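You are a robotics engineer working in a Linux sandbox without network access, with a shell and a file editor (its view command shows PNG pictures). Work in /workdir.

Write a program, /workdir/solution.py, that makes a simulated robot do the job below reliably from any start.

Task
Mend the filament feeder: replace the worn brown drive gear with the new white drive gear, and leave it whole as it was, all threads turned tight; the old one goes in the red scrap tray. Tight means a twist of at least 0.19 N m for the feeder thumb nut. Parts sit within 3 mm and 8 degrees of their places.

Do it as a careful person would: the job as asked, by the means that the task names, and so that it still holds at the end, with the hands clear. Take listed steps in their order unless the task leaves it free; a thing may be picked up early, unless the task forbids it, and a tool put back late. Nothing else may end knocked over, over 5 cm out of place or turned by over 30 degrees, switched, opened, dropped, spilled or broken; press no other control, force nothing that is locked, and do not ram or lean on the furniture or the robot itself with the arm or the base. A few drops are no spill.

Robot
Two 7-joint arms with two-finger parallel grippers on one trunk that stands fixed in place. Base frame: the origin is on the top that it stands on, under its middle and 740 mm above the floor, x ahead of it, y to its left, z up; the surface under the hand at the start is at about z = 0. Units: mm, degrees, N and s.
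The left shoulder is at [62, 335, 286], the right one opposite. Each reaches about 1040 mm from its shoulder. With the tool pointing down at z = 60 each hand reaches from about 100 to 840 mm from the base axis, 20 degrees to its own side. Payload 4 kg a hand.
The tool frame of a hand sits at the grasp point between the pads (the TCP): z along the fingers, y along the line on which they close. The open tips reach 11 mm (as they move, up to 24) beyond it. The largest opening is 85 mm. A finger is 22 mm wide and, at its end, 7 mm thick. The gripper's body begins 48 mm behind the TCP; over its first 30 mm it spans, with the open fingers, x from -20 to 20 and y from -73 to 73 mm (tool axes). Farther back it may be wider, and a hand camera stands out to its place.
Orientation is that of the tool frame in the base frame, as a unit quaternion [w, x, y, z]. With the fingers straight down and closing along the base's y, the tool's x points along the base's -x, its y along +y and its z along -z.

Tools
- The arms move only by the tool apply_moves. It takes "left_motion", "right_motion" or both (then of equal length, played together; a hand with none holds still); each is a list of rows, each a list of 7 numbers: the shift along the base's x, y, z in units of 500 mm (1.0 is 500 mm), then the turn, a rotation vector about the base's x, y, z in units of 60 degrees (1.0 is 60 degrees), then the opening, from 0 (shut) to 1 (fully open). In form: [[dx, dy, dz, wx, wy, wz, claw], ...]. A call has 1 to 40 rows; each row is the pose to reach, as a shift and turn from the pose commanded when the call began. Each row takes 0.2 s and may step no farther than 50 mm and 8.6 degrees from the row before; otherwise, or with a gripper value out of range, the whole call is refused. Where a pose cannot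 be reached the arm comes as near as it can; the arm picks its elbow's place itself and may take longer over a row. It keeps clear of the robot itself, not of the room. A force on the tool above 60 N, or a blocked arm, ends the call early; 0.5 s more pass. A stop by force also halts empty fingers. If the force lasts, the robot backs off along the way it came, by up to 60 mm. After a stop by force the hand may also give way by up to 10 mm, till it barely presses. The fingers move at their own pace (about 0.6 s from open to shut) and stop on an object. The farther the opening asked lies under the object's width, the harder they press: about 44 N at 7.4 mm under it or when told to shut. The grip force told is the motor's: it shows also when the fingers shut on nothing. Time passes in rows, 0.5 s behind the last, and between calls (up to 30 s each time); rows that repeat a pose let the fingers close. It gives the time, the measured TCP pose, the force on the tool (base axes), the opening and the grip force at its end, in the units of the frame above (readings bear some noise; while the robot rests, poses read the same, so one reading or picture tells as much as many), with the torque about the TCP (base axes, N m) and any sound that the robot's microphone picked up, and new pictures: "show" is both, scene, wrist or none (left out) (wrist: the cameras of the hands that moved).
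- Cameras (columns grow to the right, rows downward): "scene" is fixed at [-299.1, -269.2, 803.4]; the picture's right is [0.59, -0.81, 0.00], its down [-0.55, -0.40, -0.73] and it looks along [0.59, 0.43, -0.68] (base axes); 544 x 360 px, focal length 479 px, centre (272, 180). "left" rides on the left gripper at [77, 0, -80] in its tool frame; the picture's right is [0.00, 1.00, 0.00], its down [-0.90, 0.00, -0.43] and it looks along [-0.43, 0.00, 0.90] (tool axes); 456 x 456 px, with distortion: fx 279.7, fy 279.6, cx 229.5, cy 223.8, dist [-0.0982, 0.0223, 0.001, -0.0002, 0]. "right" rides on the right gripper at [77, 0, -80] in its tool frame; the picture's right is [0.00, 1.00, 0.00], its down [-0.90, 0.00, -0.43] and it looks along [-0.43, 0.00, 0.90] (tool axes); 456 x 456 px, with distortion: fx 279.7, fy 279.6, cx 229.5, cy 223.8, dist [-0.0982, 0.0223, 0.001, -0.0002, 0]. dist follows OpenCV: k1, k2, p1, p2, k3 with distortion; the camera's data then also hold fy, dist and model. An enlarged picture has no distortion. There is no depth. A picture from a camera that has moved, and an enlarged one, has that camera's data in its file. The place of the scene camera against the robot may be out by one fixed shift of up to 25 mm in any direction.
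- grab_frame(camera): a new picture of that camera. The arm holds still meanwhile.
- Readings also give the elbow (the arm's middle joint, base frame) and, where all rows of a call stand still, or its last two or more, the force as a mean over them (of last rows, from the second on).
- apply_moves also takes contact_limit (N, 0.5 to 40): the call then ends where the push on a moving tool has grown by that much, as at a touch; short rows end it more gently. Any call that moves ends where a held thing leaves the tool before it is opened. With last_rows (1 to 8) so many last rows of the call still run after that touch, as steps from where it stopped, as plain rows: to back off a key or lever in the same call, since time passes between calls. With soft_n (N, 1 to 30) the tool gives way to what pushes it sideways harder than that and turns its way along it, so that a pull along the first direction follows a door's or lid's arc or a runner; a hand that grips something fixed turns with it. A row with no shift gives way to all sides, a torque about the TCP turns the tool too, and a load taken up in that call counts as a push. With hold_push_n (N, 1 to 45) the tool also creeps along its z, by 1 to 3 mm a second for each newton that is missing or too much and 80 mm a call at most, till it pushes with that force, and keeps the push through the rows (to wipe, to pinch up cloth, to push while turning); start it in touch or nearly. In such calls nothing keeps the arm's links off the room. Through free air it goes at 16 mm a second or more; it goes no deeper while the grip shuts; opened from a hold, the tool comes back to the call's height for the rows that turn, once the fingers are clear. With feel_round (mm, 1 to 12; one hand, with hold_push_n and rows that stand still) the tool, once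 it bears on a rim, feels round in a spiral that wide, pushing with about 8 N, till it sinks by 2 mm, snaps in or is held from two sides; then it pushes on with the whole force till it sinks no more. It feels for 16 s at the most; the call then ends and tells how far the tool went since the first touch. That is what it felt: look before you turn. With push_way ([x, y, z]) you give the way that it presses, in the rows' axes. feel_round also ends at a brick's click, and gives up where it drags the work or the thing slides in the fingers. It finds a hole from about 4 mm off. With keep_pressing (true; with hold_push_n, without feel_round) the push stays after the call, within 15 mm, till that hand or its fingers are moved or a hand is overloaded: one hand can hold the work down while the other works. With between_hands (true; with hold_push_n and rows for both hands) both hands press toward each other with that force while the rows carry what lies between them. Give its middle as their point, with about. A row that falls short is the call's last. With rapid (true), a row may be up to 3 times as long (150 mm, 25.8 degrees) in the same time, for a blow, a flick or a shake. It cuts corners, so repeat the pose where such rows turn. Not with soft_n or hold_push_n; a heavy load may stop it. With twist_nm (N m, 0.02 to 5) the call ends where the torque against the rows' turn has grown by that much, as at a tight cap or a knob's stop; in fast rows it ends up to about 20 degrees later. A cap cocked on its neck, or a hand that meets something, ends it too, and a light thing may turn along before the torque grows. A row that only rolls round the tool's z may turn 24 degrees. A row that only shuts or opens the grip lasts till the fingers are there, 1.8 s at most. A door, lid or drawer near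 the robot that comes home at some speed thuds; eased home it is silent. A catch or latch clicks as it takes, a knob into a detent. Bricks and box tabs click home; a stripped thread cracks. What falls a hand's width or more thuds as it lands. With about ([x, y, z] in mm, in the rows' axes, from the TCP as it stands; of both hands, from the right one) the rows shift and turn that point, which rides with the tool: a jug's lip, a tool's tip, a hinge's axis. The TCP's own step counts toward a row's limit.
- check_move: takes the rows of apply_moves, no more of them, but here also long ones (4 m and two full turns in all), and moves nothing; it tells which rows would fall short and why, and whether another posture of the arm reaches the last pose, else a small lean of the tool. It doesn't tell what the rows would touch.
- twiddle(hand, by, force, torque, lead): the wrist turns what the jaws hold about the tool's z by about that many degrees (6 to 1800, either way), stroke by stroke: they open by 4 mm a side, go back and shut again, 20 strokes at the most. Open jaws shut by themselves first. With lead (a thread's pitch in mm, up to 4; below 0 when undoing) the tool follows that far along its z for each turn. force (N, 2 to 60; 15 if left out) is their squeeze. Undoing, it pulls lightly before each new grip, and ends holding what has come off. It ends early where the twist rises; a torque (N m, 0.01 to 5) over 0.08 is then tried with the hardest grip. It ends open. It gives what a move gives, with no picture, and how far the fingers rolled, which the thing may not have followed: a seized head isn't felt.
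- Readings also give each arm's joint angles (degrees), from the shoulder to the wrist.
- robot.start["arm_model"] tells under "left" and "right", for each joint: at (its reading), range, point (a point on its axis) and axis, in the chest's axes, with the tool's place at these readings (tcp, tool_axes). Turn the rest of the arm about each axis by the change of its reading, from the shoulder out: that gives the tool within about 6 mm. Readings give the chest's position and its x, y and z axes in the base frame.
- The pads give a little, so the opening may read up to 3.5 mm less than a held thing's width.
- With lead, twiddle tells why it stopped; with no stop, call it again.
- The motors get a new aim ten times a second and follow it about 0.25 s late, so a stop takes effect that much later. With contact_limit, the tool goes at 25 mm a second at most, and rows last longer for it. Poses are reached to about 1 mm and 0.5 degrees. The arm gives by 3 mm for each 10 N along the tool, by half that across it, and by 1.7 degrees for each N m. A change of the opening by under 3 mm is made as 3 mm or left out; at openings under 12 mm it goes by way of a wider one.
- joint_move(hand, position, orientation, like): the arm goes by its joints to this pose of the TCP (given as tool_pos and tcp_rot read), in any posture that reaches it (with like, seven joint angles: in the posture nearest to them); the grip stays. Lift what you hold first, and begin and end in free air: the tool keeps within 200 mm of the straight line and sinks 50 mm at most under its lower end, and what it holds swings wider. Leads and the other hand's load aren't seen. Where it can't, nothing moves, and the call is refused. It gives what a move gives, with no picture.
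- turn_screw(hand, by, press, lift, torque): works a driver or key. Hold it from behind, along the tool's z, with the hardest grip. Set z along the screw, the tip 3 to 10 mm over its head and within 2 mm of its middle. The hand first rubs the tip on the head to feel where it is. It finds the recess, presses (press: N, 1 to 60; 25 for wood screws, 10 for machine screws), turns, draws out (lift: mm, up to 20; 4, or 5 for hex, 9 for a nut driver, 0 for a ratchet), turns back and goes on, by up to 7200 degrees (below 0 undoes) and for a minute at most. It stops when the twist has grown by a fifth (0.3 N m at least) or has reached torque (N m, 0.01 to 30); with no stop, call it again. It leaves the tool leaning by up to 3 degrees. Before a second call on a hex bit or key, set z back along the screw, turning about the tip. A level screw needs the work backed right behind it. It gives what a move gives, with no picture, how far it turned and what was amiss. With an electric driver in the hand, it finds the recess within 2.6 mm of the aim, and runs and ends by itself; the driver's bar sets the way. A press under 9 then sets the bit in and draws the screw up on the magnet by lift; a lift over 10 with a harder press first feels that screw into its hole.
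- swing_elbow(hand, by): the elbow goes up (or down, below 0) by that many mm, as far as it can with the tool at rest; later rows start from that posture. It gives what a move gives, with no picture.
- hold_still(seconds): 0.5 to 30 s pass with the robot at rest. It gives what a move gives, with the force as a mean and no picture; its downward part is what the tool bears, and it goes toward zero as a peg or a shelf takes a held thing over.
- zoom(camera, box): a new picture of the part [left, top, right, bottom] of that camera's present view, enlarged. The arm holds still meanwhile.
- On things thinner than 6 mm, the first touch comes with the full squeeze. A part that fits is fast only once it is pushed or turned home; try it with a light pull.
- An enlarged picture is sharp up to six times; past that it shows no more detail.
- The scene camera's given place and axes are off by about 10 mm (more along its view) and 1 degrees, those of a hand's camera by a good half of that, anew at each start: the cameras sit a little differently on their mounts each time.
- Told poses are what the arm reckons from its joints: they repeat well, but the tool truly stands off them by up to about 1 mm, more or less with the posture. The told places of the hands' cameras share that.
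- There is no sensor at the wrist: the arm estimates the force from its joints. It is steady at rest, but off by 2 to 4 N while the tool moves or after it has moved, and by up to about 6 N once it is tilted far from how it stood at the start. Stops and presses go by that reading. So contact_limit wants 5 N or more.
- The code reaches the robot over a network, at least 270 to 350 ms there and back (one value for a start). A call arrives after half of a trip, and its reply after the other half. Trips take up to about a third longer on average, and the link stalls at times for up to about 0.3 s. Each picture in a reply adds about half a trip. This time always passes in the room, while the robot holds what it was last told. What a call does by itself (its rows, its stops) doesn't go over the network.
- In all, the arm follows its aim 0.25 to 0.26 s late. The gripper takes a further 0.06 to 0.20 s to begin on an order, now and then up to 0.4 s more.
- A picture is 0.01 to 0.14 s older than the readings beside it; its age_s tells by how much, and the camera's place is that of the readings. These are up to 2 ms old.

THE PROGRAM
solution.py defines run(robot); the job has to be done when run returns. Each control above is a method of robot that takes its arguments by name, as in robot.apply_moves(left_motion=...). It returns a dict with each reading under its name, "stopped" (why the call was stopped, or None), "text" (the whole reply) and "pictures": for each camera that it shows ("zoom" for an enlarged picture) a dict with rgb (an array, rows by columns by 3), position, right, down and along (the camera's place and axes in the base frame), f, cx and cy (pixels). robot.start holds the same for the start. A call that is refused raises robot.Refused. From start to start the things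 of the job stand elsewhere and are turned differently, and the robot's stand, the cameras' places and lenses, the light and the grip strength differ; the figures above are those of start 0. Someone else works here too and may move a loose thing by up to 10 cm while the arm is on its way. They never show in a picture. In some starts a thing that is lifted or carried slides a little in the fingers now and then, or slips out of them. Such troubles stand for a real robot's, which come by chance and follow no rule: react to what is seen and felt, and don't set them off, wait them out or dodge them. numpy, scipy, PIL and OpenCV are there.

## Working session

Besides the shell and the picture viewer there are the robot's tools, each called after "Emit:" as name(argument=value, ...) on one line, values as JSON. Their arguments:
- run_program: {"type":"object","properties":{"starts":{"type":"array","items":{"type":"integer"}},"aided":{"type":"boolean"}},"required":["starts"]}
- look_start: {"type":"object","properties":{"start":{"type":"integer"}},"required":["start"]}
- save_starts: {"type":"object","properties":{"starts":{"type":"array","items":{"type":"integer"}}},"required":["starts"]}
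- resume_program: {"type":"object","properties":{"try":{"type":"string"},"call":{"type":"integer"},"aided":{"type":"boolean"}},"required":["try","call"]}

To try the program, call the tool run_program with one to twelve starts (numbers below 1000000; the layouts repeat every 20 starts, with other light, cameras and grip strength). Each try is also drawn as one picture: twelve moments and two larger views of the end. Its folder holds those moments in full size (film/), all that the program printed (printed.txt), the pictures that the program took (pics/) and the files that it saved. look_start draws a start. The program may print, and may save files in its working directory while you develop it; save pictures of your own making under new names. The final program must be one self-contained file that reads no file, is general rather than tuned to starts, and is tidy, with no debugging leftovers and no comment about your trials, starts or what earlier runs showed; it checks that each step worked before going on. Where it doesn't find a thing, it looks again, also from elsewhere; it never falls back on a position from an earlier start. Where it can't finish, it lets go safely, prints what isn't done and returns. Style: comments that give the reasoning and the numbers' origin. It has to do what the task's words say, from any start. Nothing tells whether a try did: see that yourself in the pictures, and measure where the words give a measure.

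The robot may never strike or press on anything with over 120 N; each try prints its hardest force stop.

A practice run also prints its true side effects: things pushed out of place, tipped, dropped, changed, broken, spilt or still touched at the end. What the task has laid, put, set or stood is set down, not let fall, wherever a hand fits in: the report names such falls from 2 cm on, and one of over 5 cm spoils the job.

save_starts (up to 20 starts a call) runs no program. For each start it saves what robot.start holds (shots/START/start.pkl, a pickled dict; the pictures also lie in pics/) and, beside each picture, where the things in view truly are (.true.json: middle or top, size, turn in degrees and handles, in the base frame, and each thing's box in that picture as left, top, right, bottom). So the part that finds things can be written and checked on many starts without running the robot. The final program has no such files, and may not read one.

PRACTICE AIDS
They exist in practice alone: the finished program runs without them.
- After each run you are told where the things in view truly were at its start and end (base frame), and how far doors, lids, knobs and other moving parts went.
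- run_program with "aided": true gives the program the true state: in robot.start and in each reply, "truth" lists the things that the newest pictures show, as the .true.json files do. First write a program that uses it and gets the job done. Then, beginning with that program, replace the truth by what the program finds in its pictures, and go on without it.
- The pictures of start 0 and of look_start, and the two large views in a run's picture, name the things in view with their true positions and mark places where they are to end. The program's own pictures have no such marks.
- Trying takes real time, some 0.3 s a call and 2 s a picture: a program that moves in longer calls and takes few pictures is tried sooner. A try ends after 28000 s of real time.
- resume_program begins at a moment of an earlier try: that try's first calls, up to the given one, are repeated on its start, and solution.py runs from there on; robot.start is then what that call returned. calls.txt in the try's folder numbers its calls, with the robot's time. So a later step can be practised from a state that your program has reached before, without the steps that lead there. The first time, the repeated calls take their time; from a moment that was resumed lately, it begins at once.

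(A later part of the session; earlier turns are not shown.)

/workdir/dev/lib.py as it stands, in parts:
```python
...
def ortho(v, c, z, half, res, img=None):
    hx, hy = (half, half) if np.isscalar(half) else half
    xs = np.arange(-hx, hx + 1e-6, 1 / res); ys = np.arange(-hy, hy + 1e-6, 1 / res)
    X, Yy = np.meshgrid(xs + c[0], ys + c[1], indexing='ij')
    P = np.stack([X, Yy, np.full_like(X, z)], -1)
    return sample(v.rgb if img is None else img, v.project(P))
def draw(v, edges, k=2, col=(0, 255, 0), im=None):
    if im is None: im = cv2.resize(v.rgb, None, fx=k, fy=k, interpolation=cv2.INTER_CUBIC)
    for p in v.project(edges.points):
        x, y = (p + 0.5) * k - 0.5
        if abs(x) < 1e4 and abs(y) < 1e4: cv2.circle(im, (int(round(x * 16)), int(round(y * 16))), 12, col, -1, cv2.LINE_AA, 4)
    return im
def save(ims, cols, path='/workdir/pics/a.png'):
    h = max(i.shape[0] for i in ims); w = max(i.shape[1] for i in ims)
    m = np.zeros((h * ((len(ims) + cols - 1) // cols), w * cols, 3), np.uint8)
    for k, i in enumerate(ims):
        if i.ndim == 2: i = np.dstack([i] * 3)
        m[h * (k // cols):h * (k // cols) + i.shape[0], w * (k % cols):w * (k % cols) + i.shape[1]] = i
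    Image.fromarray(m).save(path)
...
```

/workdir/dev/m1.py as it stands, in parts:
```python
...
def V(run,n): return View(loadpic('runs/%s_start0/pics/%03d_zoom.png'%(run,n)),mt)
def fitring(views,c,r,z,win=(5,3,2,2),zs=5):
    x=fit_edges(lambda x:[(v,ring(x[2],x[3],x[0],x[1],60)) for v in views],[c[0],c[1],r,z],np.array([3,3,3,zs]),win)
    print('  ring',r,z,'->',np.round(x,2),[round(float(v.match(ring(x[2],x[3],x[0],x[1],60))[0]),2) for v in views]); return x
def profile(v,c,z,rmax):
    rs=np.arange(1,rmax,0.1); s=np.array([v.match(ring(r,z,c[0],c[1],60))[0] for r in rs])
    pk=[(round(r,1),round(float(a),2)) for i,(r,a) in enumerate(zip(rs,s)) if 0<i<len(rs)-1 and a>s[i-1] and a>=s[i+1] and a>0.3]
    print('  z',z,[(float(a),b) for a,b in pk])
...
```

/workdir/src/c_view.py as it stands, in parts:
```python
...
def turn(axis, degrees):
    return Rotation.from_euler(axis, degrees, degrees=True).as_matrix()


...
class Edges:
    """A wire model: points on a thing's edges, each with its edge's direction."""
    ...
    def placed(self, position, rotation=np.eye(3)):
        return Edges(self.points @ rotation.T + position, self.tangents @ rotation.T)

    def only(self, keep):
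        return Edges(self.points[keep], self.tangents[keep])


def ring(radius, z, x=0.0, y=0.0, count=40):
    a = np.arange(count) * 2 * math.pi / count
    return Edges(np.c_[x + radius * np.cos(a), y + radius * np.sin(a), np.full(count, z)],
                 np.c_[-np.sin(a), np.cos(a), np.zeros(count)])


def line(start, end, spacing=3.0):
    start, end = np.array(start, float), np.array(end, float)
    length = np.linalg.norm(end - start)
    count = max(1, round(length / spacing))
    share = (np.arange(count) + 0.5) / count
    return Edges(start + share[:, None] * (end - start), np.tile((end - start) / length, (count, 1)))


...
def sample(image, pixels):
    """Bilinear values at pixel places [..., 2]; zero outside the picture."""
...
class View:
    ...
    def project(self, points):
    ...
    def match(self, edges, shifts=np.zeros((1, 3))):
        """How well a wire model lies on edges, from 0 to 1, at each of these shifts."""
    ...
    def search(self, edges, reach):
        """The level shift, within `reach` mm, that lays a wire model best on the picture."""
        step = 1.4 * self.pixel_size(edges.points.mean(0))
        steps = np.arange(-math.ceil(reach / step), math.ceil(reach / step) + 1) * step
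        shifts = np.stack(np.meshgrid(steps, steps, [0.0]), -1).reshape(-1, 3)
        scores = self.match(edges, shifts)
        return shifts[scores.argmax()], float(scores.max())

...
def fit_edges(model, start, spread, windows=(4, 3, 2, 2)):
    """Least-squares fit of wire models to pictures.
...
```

```bash
cd /workdir; cat dev/e8.py; cut -c1-230 runs/008_start0/printed.txt | sed 's/\[[-0-9., ]*\]$//' | head -70; sed -n 150,215p runs/008_start0/calls.txt | cut -c1-150 | tail -42
```

```text
def zh(robot): return robot.zoom(camera='right', box=[150, 190, 310, 350])
def doup(robot, R, n=5):
    for k in range(n):
        r = robot.twiddle(hand='right', by=1800, force=15, lead=1.0, torque=0.3)
        R.last = r; R.sync(); R.say('tw'); brief(r); print('  yaw', yawof(R.R))
        q = robot.grab_frame(camera='right'); tr(q, 'nut')
        if r['stopped'] or 'stopped' in r['text']: break
def run(robot):
    R = Arm(robot, 'right'); R.g = 0
    doup(robot, R)
    R.g = 0.5
    R.go(R.p + [0, 0, 50], show='wrist'); tr(R.last, 'nut', 'cover'); R.sync()
    R.go([300, -80, 150], Y(-90), g=0.6); R.go([300, -80, 31], step=20); R.go(g=0, hold=1); R.say('wheel'); zh(robot)
    R.go([300, -80, 150]); R.go([185, 220, 150]); R.go([185, 220, 135]); tr(zh(robot), 'wheel')
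    R.go([185, 220, 110], step=3, contact_limit=6); R.say('wheel down'); tr(zh(robot), 'wheel')
    for f in (8, 12, 16, 20):
        R.go(hold=8, hold_push_n=f); R.say('push %d' % f); brief(R.last); tr(robot.grab_frame(camera='right'), 'wheel')
    R.go(g=0.6, hold=1); R.say('open'); R.sync()
    R.go([185, 220, 150], show='wrist'); R.say('up'); tr(R.last, 'wheel'); R.sync()
    R.go([185, 220, 140], g=0.1); R.go([185, 220, 120], step=3, contact_limit=6); R.say('top')
    for f in (20, 30, 45):
        R.go(hold=8, hold_push_n=f); R.say('push %d' % f); brief(R.last); tr(robot.grab_frame(camera='right'), 'wheel')
    R.go(R.p + [0, 0, 40], show='wrist'); R.say('up'); tr(R.last, 'wheel'); R.sync()
STOP stopped in row 18 (right hand): the force on the tool changed by as much as was asked; the commanded pose now lies on the row's line, as far along as the tool got
gear down t=645.0 [185.1, 179.7, 82.5] [0.0, 0.707, 0.707, 0.0] F [-0.3, -3.0, 1.3] T [0.3, 0.01, 0.04] w 18.9 43.7 
   T steel pinion [185.0, 220.0, 46.0] [24.0, 23.0, 23.0] -71.0 0 
   T new white drive gear [185.0, 180.0, 50.0] [64.0, 63.0, 32.0] 160.0 0 
push t=647.0 [185.1, 179.8, 82.5] [-0.001, 0.706, 0.708, -0.001] F [-1.3, -7.6, 11.1] T [0.29, 0.06, 0.04] w 18.9 44.0 
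   | right joints allow a turn about the tool's z of: 
   T steel pinion [185.0, 220.0, 46.0] [24.0, 23.0, 23.0] -71.0 0 
   T new white drive gear [185.0, 180.0, 50.0] [64.0, 63.0, 32.0] 160.0 0 
   T steel pinion [185.0, 220.0, 46.0] [24.0, 23.0, 23.0] -71.0 0 
   T new white drive gear [185.0, 180.0, 50.0] [64.0, 63.0, 32.0] 160.0 0 
bearing t=657.4 [379.4, 13.0, 24.1] [-0.001, 0.706, 0.708, 0.001] F [-1.1, -1.7, 5.4] T [0.18, 0.05, -0.03] w 21.9 44.0 
   T thrust bearing [186.0, 179.0, 83.0] [22.0, 22.0, 7.0] -91.0 0 
STOP stopped in row 4 (right hand): the force on the tool changed by as much as was asked; the commanded pose now lies on the row's line, as far along as the tool got
bearing down t=665.0 [185.0, 182.2, 100.2] [-0.001, 0.707, 0.707, 0.001] F [0.3, -1.0, -0.7] T [0.2, 0.01, -0.02] w 21.9 43.6 
   T thrust bearing [185.0, 180.0, 80.0] [22.0, 22.0, 7.0] -91.0 0 
push 10 t=667.7 [185.1, 181.9, 99.3] [-0.002, 0.706, 0.708, 0.002] F [-0.3, -3.9, 10.7] T [0.14, 0.08, -0.03] w 21.9 43.9 
   | right joints allow a turn about the tool's z of: 
   T thrust bearing [185.0, 180.0, 79.0] [22.0, 22.0, 7.0] -91.0 0 
push 20 t=670.3 [184.8, 182.0, 94.6] [-0.001, 0.706, 0.708, 0.002] F [0.1, -6.0, 17.3] T [0.04, 0.13, 0.01] w 21.9 44.2 
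   | right joints allow a turn about the tool's z of: 
   T thrust bearing [185.0, 180.0, 74.0] [22.0, 22.0, 7.0] -91.0 0 
push 30 t=672.9 [184.9, 183.6, 80.7] [-0.002, 0.706, 0.708, 0.004] F [-0.6, -5.2, 22.9] T [0.19, 0.1, -0.06] w 21.6 43.4 
   | right joints allow a turn about the tool's z of: 
   T thrust bearing [185.0, 180.0, 70.0] [22.0, 22.0, 7.0] -91.0 0 
push 40 t=675.6 [184.9, 183.5, 80.0] [-0.002, 0.706, 0.708, 0.004] F [-0.8, -10.9, 38.9] T [0.04, 0.19, -0.09] w 21.6 43.6 
   | right joints allow a turn about the tool's z of: 
   T thrust bearing [185.0, 180.0, 69.0] [22.0, 22.0, 7.0] -91.0 0 
relax t=677.0 [184.9, 183.5, 80.0] [-0.002, 0.706, 0.708, 0.004] F [-0.9, -8.2, 31.4] T [0.08, 0.13, -0.06] w 21.6 44.3 
   T thrust bearing [185.0, 180.0, 70.0] [22.0, 22.0, 7.0] -91.0 0 
cover t=687.6 [400.7, -100.9, 20.7] [0.001, 0.705, 0.709, 0.001] F [-4.6, -11.6, 46.7] T [0.35, 0.6, 0.19] w 50.3 23.8 
   T orange gear cover [185.0, 198.0, 92.0] [168.0, 40.0, 12.0] -90.0 0 
STOP stopped in row 6 (right hand): the force on the tool changed by as much as was asked; the commanded pose now lies on the row's line, as far along as the tool got
cover down t=695.3 [184.8, 198.0, 96.4] [-0.001, 0.706, 0.708, 0.001] F [0.3, -1.8, 1.2] T [0.18, 0.12, 0.13] w 40.0 42.4 
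   T orange gear cover [185.0, 199.0, 80.0] [168.0, 40.0, 12.0] -90.0 0 
   T orange gear cover [185.0, 199.0, 80.0] [168.0, 40.0, 12.0] -90.0 0 
nut t=704.6 [300.0, -20.4, 27.6] [-0.001, 0.706, 0.708, 0.001] F [0.9, -1.9, 0.5] T [0.18, 0.18, 0.02] w 24.5 43.5 
   T feeder thumb nut [185.0, 272.0, 101.0] [25.0, 25.0, 14.0] 12.0 0 
   T feeder thumb nut [218.0, -80.0, 7.0] [25.0, 25.0, 14.0] -93.0 0 
STOP stopped in row 5 (right hand): the force on the tool changed by as much as was asked; the commanded pose now lies on the row's line, as far along as the tool got
nut down t=712.5 [185.1, 270.6, 112.4] [-0.001, 0.706, 0.708, 0.001] F [0.5, -2.1, 1.6] T [0.23, 0.11, 0.2] w 24.5 43.3 
   T feeder thumb nut [185.0, 272.0, 92.0] [25.0, 25.0, 14.0] 12.0 0 
   T feeder thumb nut [218.0, -80.0, 7.0] [25.0, 25.0, 14.0] -93.0 0 
150 670.6 s grab_frame
151 672.9 s apply_moves
152 673.2 s grab_frame
153 675.6 s apply_moves
154 675.9 s grab_frame
155 677.0 s apply_moves
156 679.5 s apply_moves
157 680.7 s apply_moves
158 683.5 s apply_moves
159 686.2 s apply_moves
160 687.6 s apply_moves
161 689.1 s apply_moves
162 692.1 s apply_moves
163 693.1 s apply_moves
164 695.3 s apply_moves
165 695.6 s grab_frame
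166 697.3 s apply_moves
167 698.7 s apply_moves
168 701.0 s apply_moves
169 703.2 s apply_moves
170 704.6 s apply_moves
171 704.8 s zoom
172 706.6 s apply_moves
173 709.1 s apply_moves
174 710.1 s apply_moves
175 710.4 s zoom
176 712.5 s apply_moves
177 712.8 s zoom
```

```bash
cd /workdir; cut -c1-260 runs/009_start0/printed.txt | head -50; cat > dev/m2.py <<'EOF'
exec(open('/workdir/dev/m1.py').read().split("if __name__")[0])
for run,n in (('006',111),('007',148),('005',76),('008',199),('008',204),('008',206),('009',208),('009',222)):
    j=json.load(open('runs/%s_start0/pics/%03d_zoom.json'%(run,n))); print(run,n,j['position'],j['along'],j['f'])
save([V(r,n).rgb for r,n in (('005',76),('008',199),('008',204),('008',206),('009',208),('009',222),('009',226),('009',228))],4)
EOF
python3 dev/m2.py
```

```text
tw t=775.6 [185.2, 272.3, 110.4] [-0.003, -0.642, 0.767, 0.006] F [-0.8, -2.2, -1.4] T [0.13, -0.03, 0.08] w 37.2 0.1 [87.7, 52.1, 22.0, 63.8, -19.4, 67.4, -166.2]
   | fingers rolled: 910.0 / strokes: 6
  yaw 79.85934984857676
   T feeder thumb nut [185.0, 272.0, 89.0] [25.0, 25.0, 14.0] -176.0 0 [82.0, 96.0]
   T feeder thumb nut [218.0, -80.0, 7.0] [25.0, 25.0, 14.0] -93.0 0 [0.0, 14.0]
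tw t=847.4 [185.1, 272.2, 109.1] [0.003, -0.637, 0.771, 0.002] F [1.2, -1.4, -0.2] T [-0.02, 0.17, 0.19] w 37.2 0.1 [89.8, 52.4, 25.5, 64.4, -21.6, 67.2, -165.7]
   | fingers rolled: 900.0 / strokes: 6
  yaw 79.12716897903587
   T feeder thumb nut [185.0, 272.0, 87.0] [25.0, 25.0, 14.0] 3.0 0 [80.0, 94.0]
   T feeder thumb nut [218.0, -80.0, 7.0] [25.0, 25.0, 14.0] -93.0 0 [0.0, 14.0]
tw t=887.2 [185.0, 271.7, 107.9] [-0.007, 0.962, -0.272, -0.002] F [0.4, -2.4, -0.8] T [0.27, 0.05, 0.09] w 36.7 0.0 [82.6, 50.8, 9.6, 64.7, -8.5, 64.3, -104.4]
   | fingers rolled: 322.0 / strokes: 4 / stopped: the twist at the wrist rose to the torque asked for
  yaw 148.42682421963468
   T feeder thumb nut [185.0, 272.0, 86.0] [25.0, 25.0, 14.0] 14.0 0 [79.0, 93.0]
   T feeder thumb nut [218.0, -80.0, 7.0] [25.0, 25.0, 14.0] -93.0 0 [0.0, 14.0]
   T orange gear cover [185.0, 199.0, 80.0] [168.0, 40.0, 12.0] -90.0 0 [74.0, 86.0]
   T feeder thumb nut [185.0, 272.0, 86.0] [25.0, 25.0, 14.0] 14.0 0 [79.0, 93.0]
   T feeder thumb nut [218.0, -80.0, 7.0] [25.0, 25.0, 14.0] -93.0 0 [0.0, 14.0]
wheel t=898.0 [299.3, -80.0, 30.4] [0.0, 0.708, 0.706, -0.001] F [1.7, -1.4, 1.7] T [0.05, 0.27, 0.08] w 32.0 43.6 [11.3, 47.0, -50.9, 124.0, 61.3, 40.3, -16.0]
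   T yellow feed wheel [185.0, 220.0, 114.0] [32.0, 32.0, 19.0] -90.0 0 [104.0, 124.0]
STOP stopped in row 9 (right hand): the force on the tool changed by as much as was asked; the commanded pose now lies on the row's line, as far along as the tool got
wheel down t=906.7 [184.5, 220.1, 115.4] [0.0, 0.708, 0.706, -0.001] F [1.2, -1.7, 1.5] T [0.25, 0.15, -0.01] w 32.0 43.8 [52.1, 55.9, -53.3, 75.1, 44.7, 70.5, -17.5]
   T yellow feed wheel [185.0, 220.0, 95.0] [32.0, 32.0, 19.0] -90.0 0 [85.0, 104.0]
push 8 t=909.7 [184.6, 220.6, 115.3] [-0.001, 0.709, 0.705, -0.001] F [1.0, -5.0, 9.4] T [0.23, 0.18, -0.01] w 32.0 43.5 [52.1, 55.9, -53.2, 75.1, 44.7, 70.4, -17.6]
   | right joints allow a turn about the tool's z of: [210.0, -200.0]
   T yellow feed wheel [185.0, 221.0, 95.0] [32.0, 32.0, 19.0] -90.0 0 [85.0, 104.0]
push 12 t=912.8 [185.0, 220.6, 115.3] [-0.001, 0.709, 0.705, -0.001] F [1.1, -5.7, 11.1] T [0.22, 0.22, -0.02] w 32.0 43.5 [52.1, 55.9, -53.2, 75.1, 44.6, 70.4, -17.5]
   | right joints allow a turn about the tool's z of: [210.0, -200.0]
   T yellow feed wheel [185.0, 221.0, 95.0] [32.0, 32.0, 19.0] -90.0 0 [85.0, 104.0]
push 16 t=915.8 [185.0, 220.6, 115.2] [0.0, 0.708, 0.706, 0.0] F [0.8, -7.5, 16.3] T [0.14, 0.21, -0.01] w 32.0 43.7 [52.2, 55.9, -53.1, 75.1, 44.6, 70.3, -17.5]
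   | right joints allow a turn about the tool's z of: [210.0, -200.0]
   T yellow feed wheel [185.0, 221.0, 95.0] [32.0, 32.0, 19.0] -90.0 0 [85.0, 104.0]
push 20 t=918.8 [185.0, 220.6, 115.1] [-0.001, 0.708, 0.706, 0.001] F [0.6, -8.5, 19.6] T [0.11, 0.2, -0.01] w 32.0 44.0 [52.2, 55.8, -53.0, 75.2, 44.6, 70.2, -17.6]
   | right joints allow a turn about the tool's z of: [210.0, -200.0]
   T yellow feed wheel [185.0, 221.0, 94.0] [32.0, 32.0, 19.0] -90.0 0 [85.0, 104.0]
open t=921.3 [184.9, 220.5, 115.2] [-0.001, 0.708, 0.706, 0.001] F [1.3, -1.4, 0.2] T [0.19, 0.3, -0.01] w 51.7 0.1 [52.2, 55.8, -52.9, 75.2, 44.5, 70.2, -17.5]
up t=922.3 [185.0, 219.7, 137.8] [-0.001, 0.709, 0.705, 0.001] F [1.1, -1.3, -1.0] T [0.05, 0.27, -0.02] w 51.7 0.0 [52.1, 54.0, -53.6, 73.9, 43.1, 72.5, -16.5]
   T yellow feed wheel [185.0, 221.0, 95.0] [32.0, 32.0, 19.0] -90.0 0 [85.0, 104.0]
STOP stopped in row 6 (right hand): the force on the tool changed by as much as was asked; the commanded pose now lies on the row's line, as far along as the tool got
top t=926.0 [184.5, 220.4, 128.4] [0.0, 0.708, 0.706, 0.0] F [1.3, -2.3, -0.6] T [0.33, 0.14, 0.09] w 8.3 0.0 [52.3, 54.6, -52.9, 74.3, 43.3, 71.5, -16.7]
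push 20 t=928.6 [184.6, 220.3, 127.4] [0.0, 0.708, 0.706, 0.001] F [0.1, -7.6, 19.4] T [0.07, 0.22, 0.11] w 8.3 0.0 [52.4, 54.6, -52.7, 74.5, 43.3, 71.2, -16.6]
   | right joints allow a turn about the tool's z of: [210.0, -200.0] / heard: snap
   T yellow feed wheel [185.0, 220.0, 94.0] [32.0, 32.0, 19.0] -90.0 0 [84.0, 103.0]
push 30 t=931.6 [184.6, 220.3, 127.3] [0.001, 0.708, 0.706, 0.002] F [0.9, -12.0, 29.6] T [-0.04, 0.26, 0.17] w 8.3 0.1 [52.5, 54.6, -52.6, 74.5, 43.3, 71.2, -16.7]
   | right joints allow a turn about the tool's z of: [210.0, -200.0]
   T yellow feed wheel [185.0, 220.0, 94.0] [32.0, 32.0, 19.0] -91.0 0 [84.0, 103.0]
push 45 t=934.6 [184.4, 220.2, 127.3] [0.001, 0.708, 0.706, 0.002] F [0.4, -17.1, 44.7] T [-0.16, 0.26, 0.14] w 8.3 0.0 [52.6, 54.5, -52.4, 74.6, 43.2, 71.0, -16.7]
   | right joints allow a turn about the tool's z of: [210.0, -200.0]
   T yellow feed wheel [185.0, 220.0, 94.0] [32.0, 32.0, 19.0] -91.0 0 [84.0, 103.0]
up t=936.0 [184.4, 219.6, 140.0] [0.001, 0.708, 0.706, -0.001] F [-0.1, -1.6, -1.3] T [0.16, 0.04, 0.03] w 8.3 0.0 [52.6, 53.5, -52.5, 73.6, 42.0, 72.5, -15.7]
006 111 [494.7, -122.0, 129.3] [-0.817, 0.2963, -0.4946] 1053.3
007 148 [272.5, 152.8, 230.2] [0.0002, -0.4302, -0.9028] 775.8
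005 76 [184.5, 276.2, 249.3] [0.0004, -0.4322, -0.9018] 470.0
008 199 [299.2, 56.0, 107.5] [0.0001, -0.4291, -0.9033] 775.8
008 204 [184.6, 347.5, 201.5] [-0.0005, -0.4291, -0.9033] 775.8
008 206 [184.3, 347.3, 192.3] [0.0008, -0.4299, -0.9028] 775.8
009 208 [184.2, 347.1, 192.4] [0.0004, -0.4295, -0.903] 775.8
009 222 [299.1, -3.4, 110.3] [-0.0044, -0.4321, -0.9019] 775.8
```

View /workdir/pics/a.png

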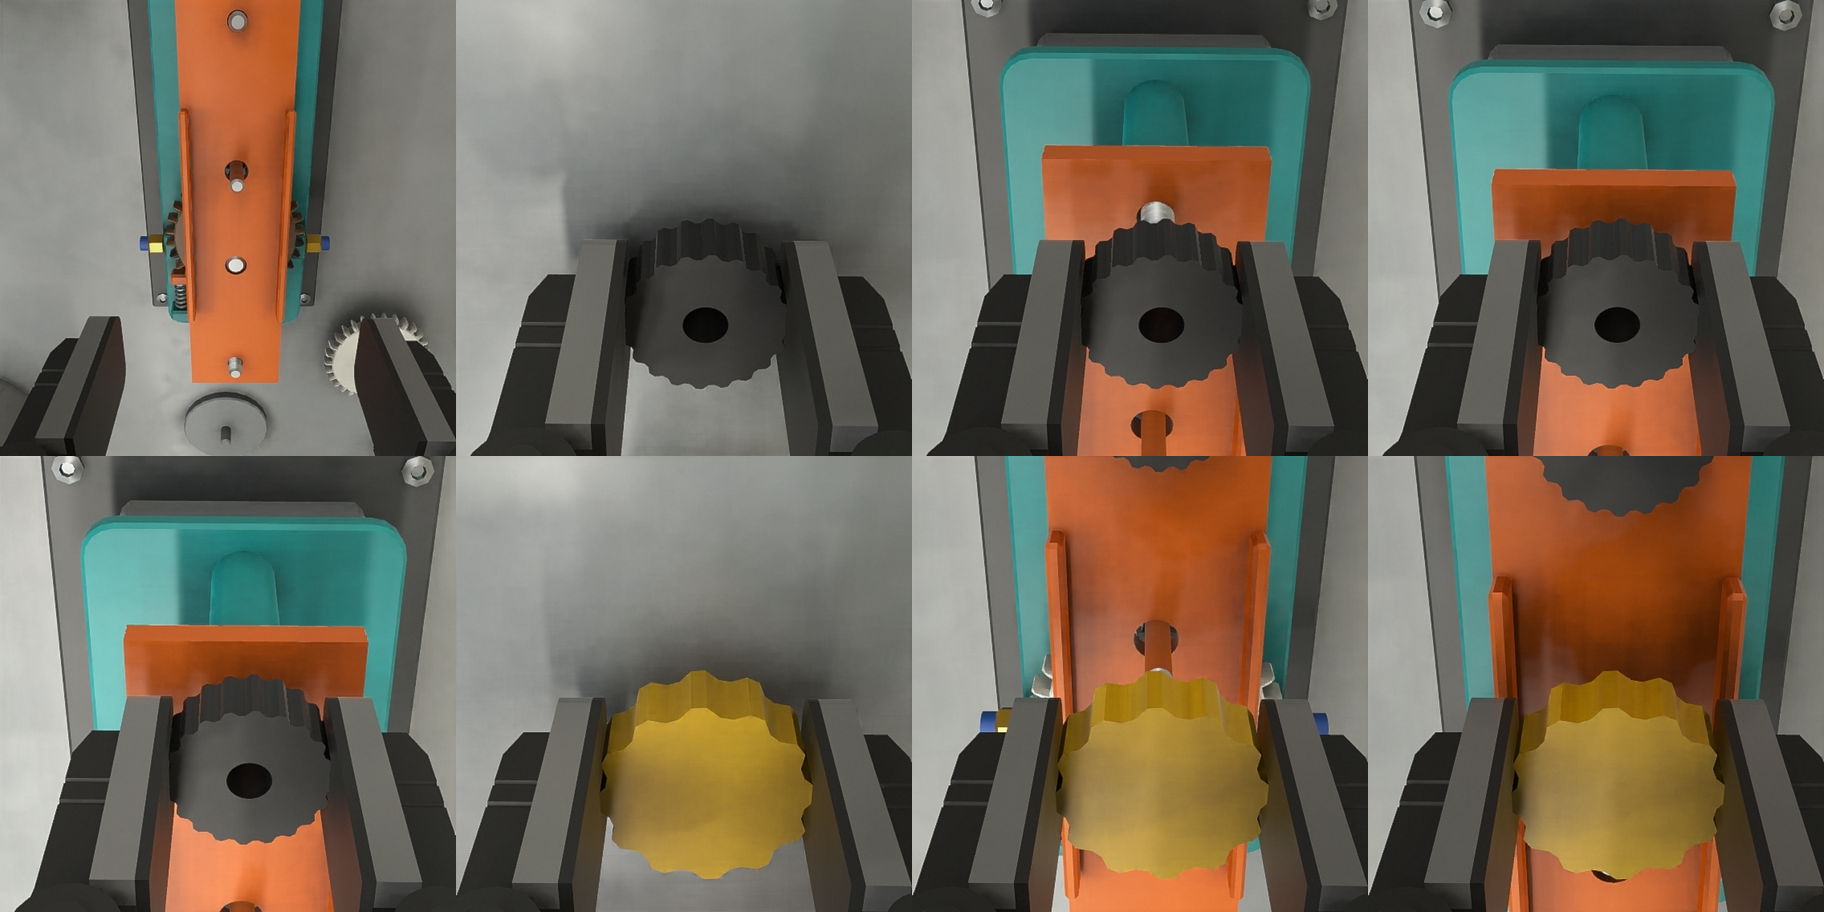

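```bash
cd /workdir; cat > dev/m3.py <<'EOF'
exec(open('/workdir/dev/m1.py').read().split("if __name__")[0])
v=V('006',111)
im=cv2.resize(v.rgb,None,fx=4,fy=4,interpolation=cv2.INTER_CUBIC)
im=(255*(im/255.)**0.6).astype(np.uint8)
s,sc=v.search((ring(12,14)+ring(3.1,14)).placed([300,-20,0]),6); print(s,sc)
s,sc=v.search((ring(12,14)+ring(3.1,14)).placed([218,-80,0]),6); print(s,sc)
for c in ((300,-20),(300,-80),(218,-80)):
    print(c, v.project([c[0],c[1],14]))
n=np.array([300,-20,0.]); 
best=None
for c in ((300,-20),(300,-80),(218,-80),(300,-140)):
    for nm,M in (('nut',ring(12,14)+ring(3.1,14)),('wheel',ring(15.3,19))):
        s,sc=v.search(M.placed([*c,0]),12); print(c,nm,np.round(s,1),round(sc,2))
Image.fromarray(im[600:1400]).save('pics/b.png')
EOF
python3 dev/m3.py
```

```text
[-1.28807592  0.64403796  0.        ] 0.7341331032046308
[0.38653298 0.         0.        ] 0.5845021486539246
(300, -20) [121.89155207 284.8693549 ]
(300, -80) [377.9248705  243.82000524]
(218, -80) [445.73573977 381.60532517]
(300, -20) nut [-1.3  0.6  0. ] 0.73
(300, -20) wheel [12.1 -2.5  0. ] 0.23
(300, -80) nut [ 7.5 -1.5  0. ] 0.23
(300, -80) wheel [-1.2  0.6  0. ] 0.48
(218, -80) nut [0.4 0.  0. ] 0.58
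(218, -80) wheel [ 9.6 -5.4  0. ] 0.16
(300, -140) nut [-12.1 -12.1   0. ] 0.0
(300, -140) wheel [-12.2 -12.2   0. ] 0.0
```

```bash
cd /workdir; cat > dev/m3.py <<'EOF'
exec(open('/workdir/dev/m1.py').read().split("if __name__")[0])
def grid(im,res,half):
    im=(255*(im/255.)**0.6).astype(np.uint8).copy()
    c=int(half*res)
    for r in range(5,int(half)+1,5): cv2.circle(im,(c,c),int(r*res),(0,255,0),1)
    return im
v=V('006',111)
ims=[]
w=V('009',222); n=V('008',199); cv=V('005',76)
s,_=w.search(ring(15.3,19).placed([299.3,-80,0]),3); print(s)
ims.append(grid(ortho(w,(299.3+s[0],-80+s[1]),19,22,14),14,22))
s,_=n.search(ring(3.1,14).placed([300,-20,0]),3); print(s)
ims.append(grid(ortho(n,(300+s[0],-20+s[1]),14,22,14),14,22))
# side view: vertical plane through the axis, facing the camera
def side(v,c,half=22,res=14):
    d=v.position[:2]-np.array(c); d/=np.linalg.norm(d); t=np.array([-d[1],d[0]])
    a,z=np.meshgrid(np.arange(-half,half,1/res),np.arange(32,-12,-1/res))
    P=np.dstack([c[0]+a*t[0],c[1]+a*t[1],z]); im=sample(v.rgb,v.project(P)); im=(255*(im/255.)**0.5).astype(np.uint8)
    for zz in range(0,30,5): cv2.line(im,(0,int((32-zz)*res)),(40,int((32-zz)*res)),(0,255,0))
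    return im
im=cv2.resize((255*(v.rgb/255.)**0.5).astype(np.uint8),None,fx=3,fy=3,interpolation=cv2.INTER_CUBIC)
draw(v,(ring(12.3,14)+ring(12.3,4)+ring(7,0)).placed([298.8,-19.4,0]),3,im=im)
draw(v,(ring(15.8,19)+ring(15.8,9)+ring(7,0)).placed([298.8,-79.4,0]),3,im=im)
ims+= [im[450:1050,100:700],im[400:1000,768:1368]]
ims.append(ortho(cv,(184.2,199.5),79,(25,50),6)); ims.append(ortho(cv,(184.2,199.5),86,(25,50),6))
save(ims,3)
EOF
python3 dev/m3.py
```

```text
[-0.60111305 -2.00371016  0.        ]
[-0.60999664 -0.20333221  0.        ]
```

View /workdir/pics/a.png

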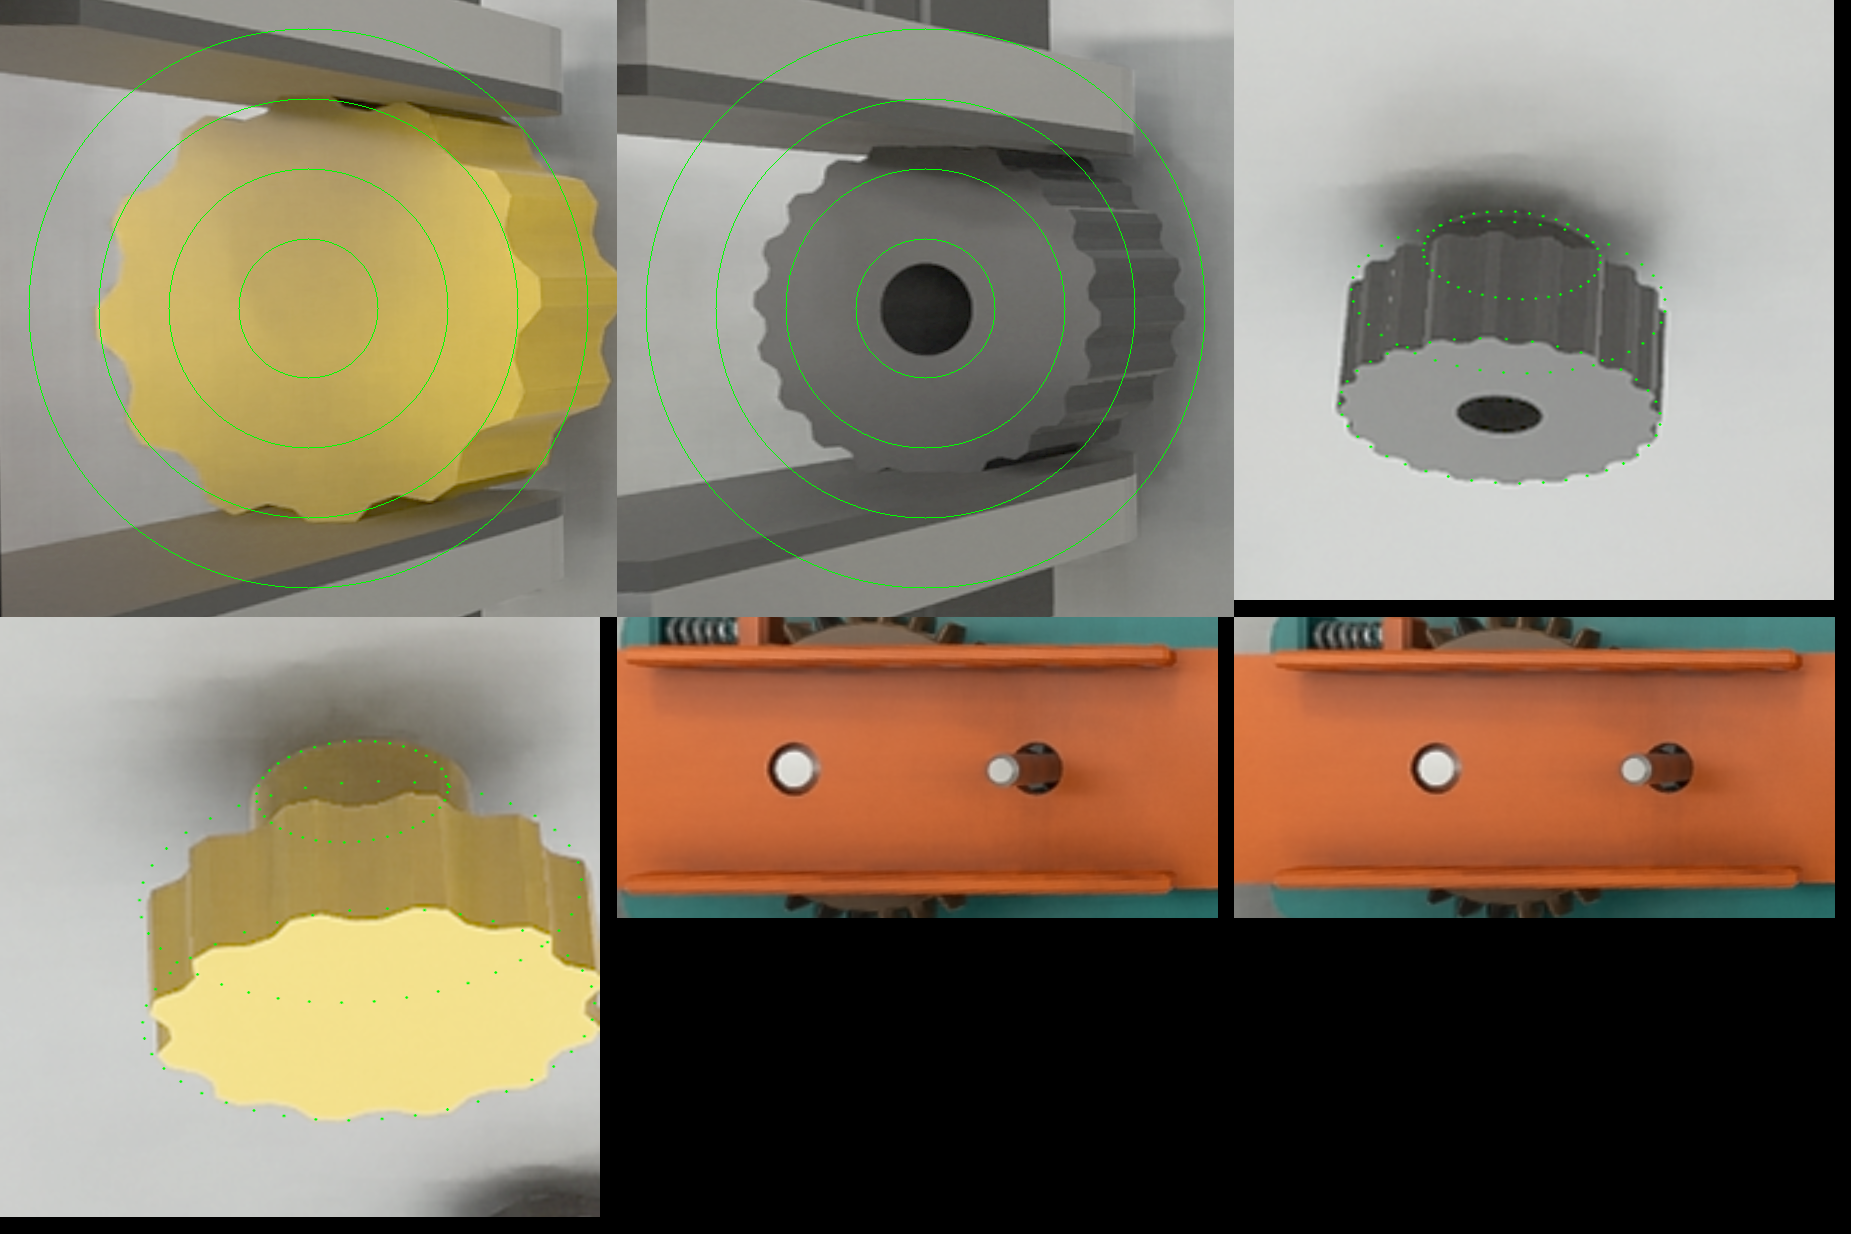

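```bash
cd /workdir; cat > dev/m4.py <<'EOF'
exec(open('/workdir/dev/m1.py').read().split("if __name__")[0])
def fl(r,a,n,z,ph,count=120):
    t=np.arange(count)*2*np.pi/count; rr=r+a*np.cos(n*t); dr=-a*n*np.sin(n*t)
    T=np.c_[dr*np.cos(t)-rr*np.sin(t),dr*np.sin(t)+rr*np.cos(t),0*t]; T/=np.linalg.norm(T,axis=1,keepdims=True)
    return Edges(np.c_[rr*np.cos(t),rr*np.sin(t),z+0*t],T).placed([0,0,0],turn('z',ph))
for nm,vs,c,r,a,ns,z in (('wheel',[V('009',222),V('006',111)],(299,-80),15.3,.7,(12,),19),('nut',[V('008',199)],(299.4,-20.2),12,.4,(18,20,22,24),14)):
  for v in vs:
    for n in ns:
        best=max(((v.search(fl(r,a,n,z,ph).placed([*c,0]),3),ph) for ph in np.arange(0,360/n,360/n/8)),key=lambda t:t[0][1])
        (s,sc),ph=best
        x=fit_edges(lambda x:[(v,fl(x[2],x[3],n,z,x[4]).placed([x[0],x[1],0]))],[c[0]+s[0],c[1]+s[1],r,a,ph],np.array([2,2,1,1,10]))
        print(nm,n,round(sc,2),np.round(x,2),v.match(fl(x[2],x[3],n,z,x[4]).placed([x[0],x[1],0])))
        if n in (12,20):
            zs=np.arange(2,z-3,.2); E=fl(x[2],x[3],n,0,x[4]); d=v.position[:2]-x[:2]; E=E.only(E.points[:,:2]@d/np.linalg.norm(d)>5)
            sc=[v.match(E.placed([x[0],x[1],zz]))[0] for zz in zs]; print('  lower rim',zs[np.argmax(sc)],max(sc))
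v=V('005',76)
for u,r in ((20,4.3),(-20,4.3),(72,3.6),(-72,3.6)): profile(v,fitring([v],(184.2,199.5+u),r,79,zs=0.01),79,7)
EOF
python3 dev/m4.py; python3 -c "
import pickle,numpy as np
np.set_printoptions(precision=4,suppress=True)
s=pickle.load(open('/workdir/shots/0/start.pkl','rb')); print(s.keys()); print(s['arm_model']['right']); p=s['pictures']['right']; print({k:v for k,v in p.items() if k!='rgb'})"
```

```text
wheel 12 0.54 [298.66 -81.27  15.15   0.83   3.94] [0.63609259]
  lower rim 10.000000000000007 0.6670865327938524
wheel 12 0.72 [298.63 -80.01  15.19   0.8    4.02] [0.74091084]
  lower rim 10.200000000000006 0.699372119620278
nut 18 0.35 [299.7  -20.14  12.03   0.33   6.1 ] [0.35837914]
nut 20 0.56 [299.44 -20.1   12.01   0.42  14.87] [0.5990267]
  lower rim 5.000000000000003 0.4751427216711699
nut 22 0.29 [299.46 -20.09  12.04   0.37   2.61] [0.29524865]
nut 24 0.27 [299.41 -20.01  12.02   0.4    4.04] [0.26964757]
  ring 4.3 79 -> [184.37 219.27   4.4   79.  ] [0.69]
  z 79 [(4.4, 0.69)]
  ring 4.3 79 -> [184.48 178.86   3.05  79.  ] [0.88]
  z 79 [(3.0, 0.88), (4.5, 0.77)]
  ring 3.6 79 -> [183.89 271.16   2.84  79.  ] [0.72]
  z 79 [(1.6, 0.39), (2.8, 0.72)]
  ring 3.6 79 -> [184.67 127.61   3.56  79.  ] [0.46]
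  z 79 [(4.0, 0.49)]
dict_keys(['stopped', 'text', 'clock', 'left_tool_pos', 'left_tcp_rot', 'left_ft_force', 'left_wrist_torque', 'left_gripper_width', 'left_grasp_force', 'left_joint angles', 'left_elbow', 'right_tool_pos', 'right_tcp_rot', 'right_ft_force', 'right_wrist_torque', 'right_gripper_width', 'right_grasp_force', 'right_joint angles', 'right_elbow', 'chest position', 'chest axes', 'pictures', 'arm_model'])
{'at': [46.79, 20.73, 0.78, 79.37, -0.35, 79.76, 133.92], 'range': [[-175.0, 175.0], [-126.0, 126.0], [-175.0, 175.0], [2.0, 145.0], [-175.0, 175.0], [-117.0, 117.0], [-175.0, 175.0]], 'point': [[60.0, -330.0, -128.3], [63.9, -333.7, 0.0], [119.6, -283.8, 196.8], [166.0, -225.1, 393.5], [303.9, -73.0, 356.9], [376.2, 2.1, 338.4], [376.2, 2.7, 170.9]], 'axis': [[0.0, 0.0, 1.0], [-0.7288, 0.6847, 0.0], [-0.2424, -0.258, -0.9352], [-0.72, 0.6939, -0.0048], [-0.6838, -0.7083, 0.1753], [-0.7193, 0.6947, 0.0013], [-0.0008, -0.0026, 1.0]], 'slides': [False, False, False, False, False, False, False], 'tcp': [376.3, 3.1, 28.9], 'tool_axes': [[-1.0, 0.0014, -0.0008], [0.0014, 1.0, 0.0026], [0.0008, 0.0026, -1.0]]}
{'position': array([298.9,   2.5, 394.5]), 'right': array([0.0022, 1.    , 0.002 ]), 'down': array([ 0.9024, -0.003 ,  0.4308]), 'along': array([ 0.4308,  0.0009, -0.9025]), 'f': 279.7, 'cx': 229.5, 'cy': 223.8, 'fy': 279.6, 'dist': array([-0.0982,  0.0223,  0.001 , -0.0002,  0.    ]), 'model': 'radial', 'age_s': 0.029}
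```

```bash
cd /workdir; grep -n "twiddle" dev/e*.py | cut -c1-170; cat > dev/m5.py <<'EOF'
exec(open('/workdir/dev/m1.py').read().split("if __name__")[0])
def teeth(r0,w0,r1,w1,z0,z1):
    E=None
    for k in range(30):
        e=(line((r0,w0,z0),(r1,w1,z1),1.5)+line((r0,-w0,z0),(r1,-w1,z1),1.5)).placed([0,0,0],turn('z',12*k))
        E=e if E is None else E+e
    return E
g=[V('006',104),V('007',148),V('007',150),V('007',152)]
for v in g:
    s,_=v.search((ring(4.1,32)+ring(9.4,32)).placed([272.8,76,0]),3); c=np.array([272.8,76,0])+s
    best=[]
    for z in (16,18,19,20,21,22):
      for w0,w1 in ((1.0,.5),(1.3,.7),(1.6,1.0)):
        T=teeth(28.5,w0,31.5,w1,z,z)
        sc=[(round(float(v.match(T.placed(c,turn('z',ph)))[0]),2),z,w0,ph) for ph in np.arange(0,12,.5)]
        best.append(max(sc))
    print(sorted(best)[::-1][:5], [ (r,round(float(v.match(ring(r,22.2,count=60).placed(c))[0]),2)) for r in (26.8,27,27.2,27.4,27.6,27.8)])
v=g[0]; save([ortho(v,(272.4,76+22),20,14,30),ortho(v,(272.4+22,76),20,14,30)],2)
EOF
python3 dev/m5.py
```

```text
dev/e13.py:17:        r = robot.twiddle(hand='right', by=200, force=15, lead=1.0, torque=tq)
dev/e2.py:28:        r = robot.twiddle(hand='right', by=-1800, force=15, lead=-1.5)
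dev/e3.py:3:        r = robot.twiddle(hand='right', by=-1800, force=15, lead=-1.0)
dev/e4.py:3:        r = robot.twiddle(hand='right', by=-1800, force=15, lead=-1.0)
dev/e8.py:4:        r = robot.twiddle(hand='right', by=1800, force=15, lead=1.0, torque=0.3)
[(0.73, 16, 1.6, np.float64(4.0)), (0.72, 18, 1.6, np.float64(4.0)), (0.71, 21, 1.3, np.float64(4.0)), (0.7, 22, 1.3, np.float64(4.0)), (0.7, 19, 1.6, np.float64(4.0))] [(26.8, 0.46), (27, 0.5), (27.2, 0.56), (27.4, 0.55), (27.6, 0.44), (27.8, 0.17)]
[(0.4, 21, 1.3, np.float64(4.0)), (0.39, 22, 1.0, np.float64(3.5)), (0.37, 22, 1.3, np.float64(4.0)), (0.37, 21, 1.0, np.float64(3.5)), (0.36, 21, 1.6, np.float64(4.0))] [(26.8, 0.32), (27, 0.4), (27.2, 0.43), (27.4, 0.4), (27.6, 0.29), (27.8, 0.15)]
[(0.33, 22, 1.3, np.float64(4.0)), (0.29, 22, 1.0, np.float64(3.5)), (0.29, 21, 1.6, np.float64(4.0)), (0.27, 22, 1.6, np.float64(4.5)), (0.27, 21, 1.3, np.float64(3.5))] [(26.8, 0.16), (27, 0.27), (27.2, 0.4), (27.4, 0.36), (27.6, 0.15), (27.8, 0.06)]
[(0.33, 22, 1.3, np.float64(3.5)), (0.31, 22, 1.0, np.float64(3.5)), (0.31, 21, 1.6, np.float64(3.5)), (0.31, 21, 1.3, np.float64(3.5)), (0.28, 21, 1.0, np.float64(4.0))] [(26.8, 0.16), (27, 0.29), (27.2, 0.37), (27.4, 0.3), (27.6, 0.19), (27.8, 0.09)]
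```

```bash
cd /workdir; ls src dev; wc -l src/*.py solution.py
```

```text
dev:
base.py
c1.py
c2.py
e1.py
e10.py
e11.py
e12.py
e13.py
e2.py
e3.py
e4.py
e5.py
e6.py
e7.py
e8.py
e9.py
lib.py
m1.py
m2.py
m3.py
m4.py
m5.py
mont.py
mount0.npy

src:
a_head.py
c_view.py
    8 src/a_head.py
  198 src/c_view.py
   79 solution.py
  285 total
```

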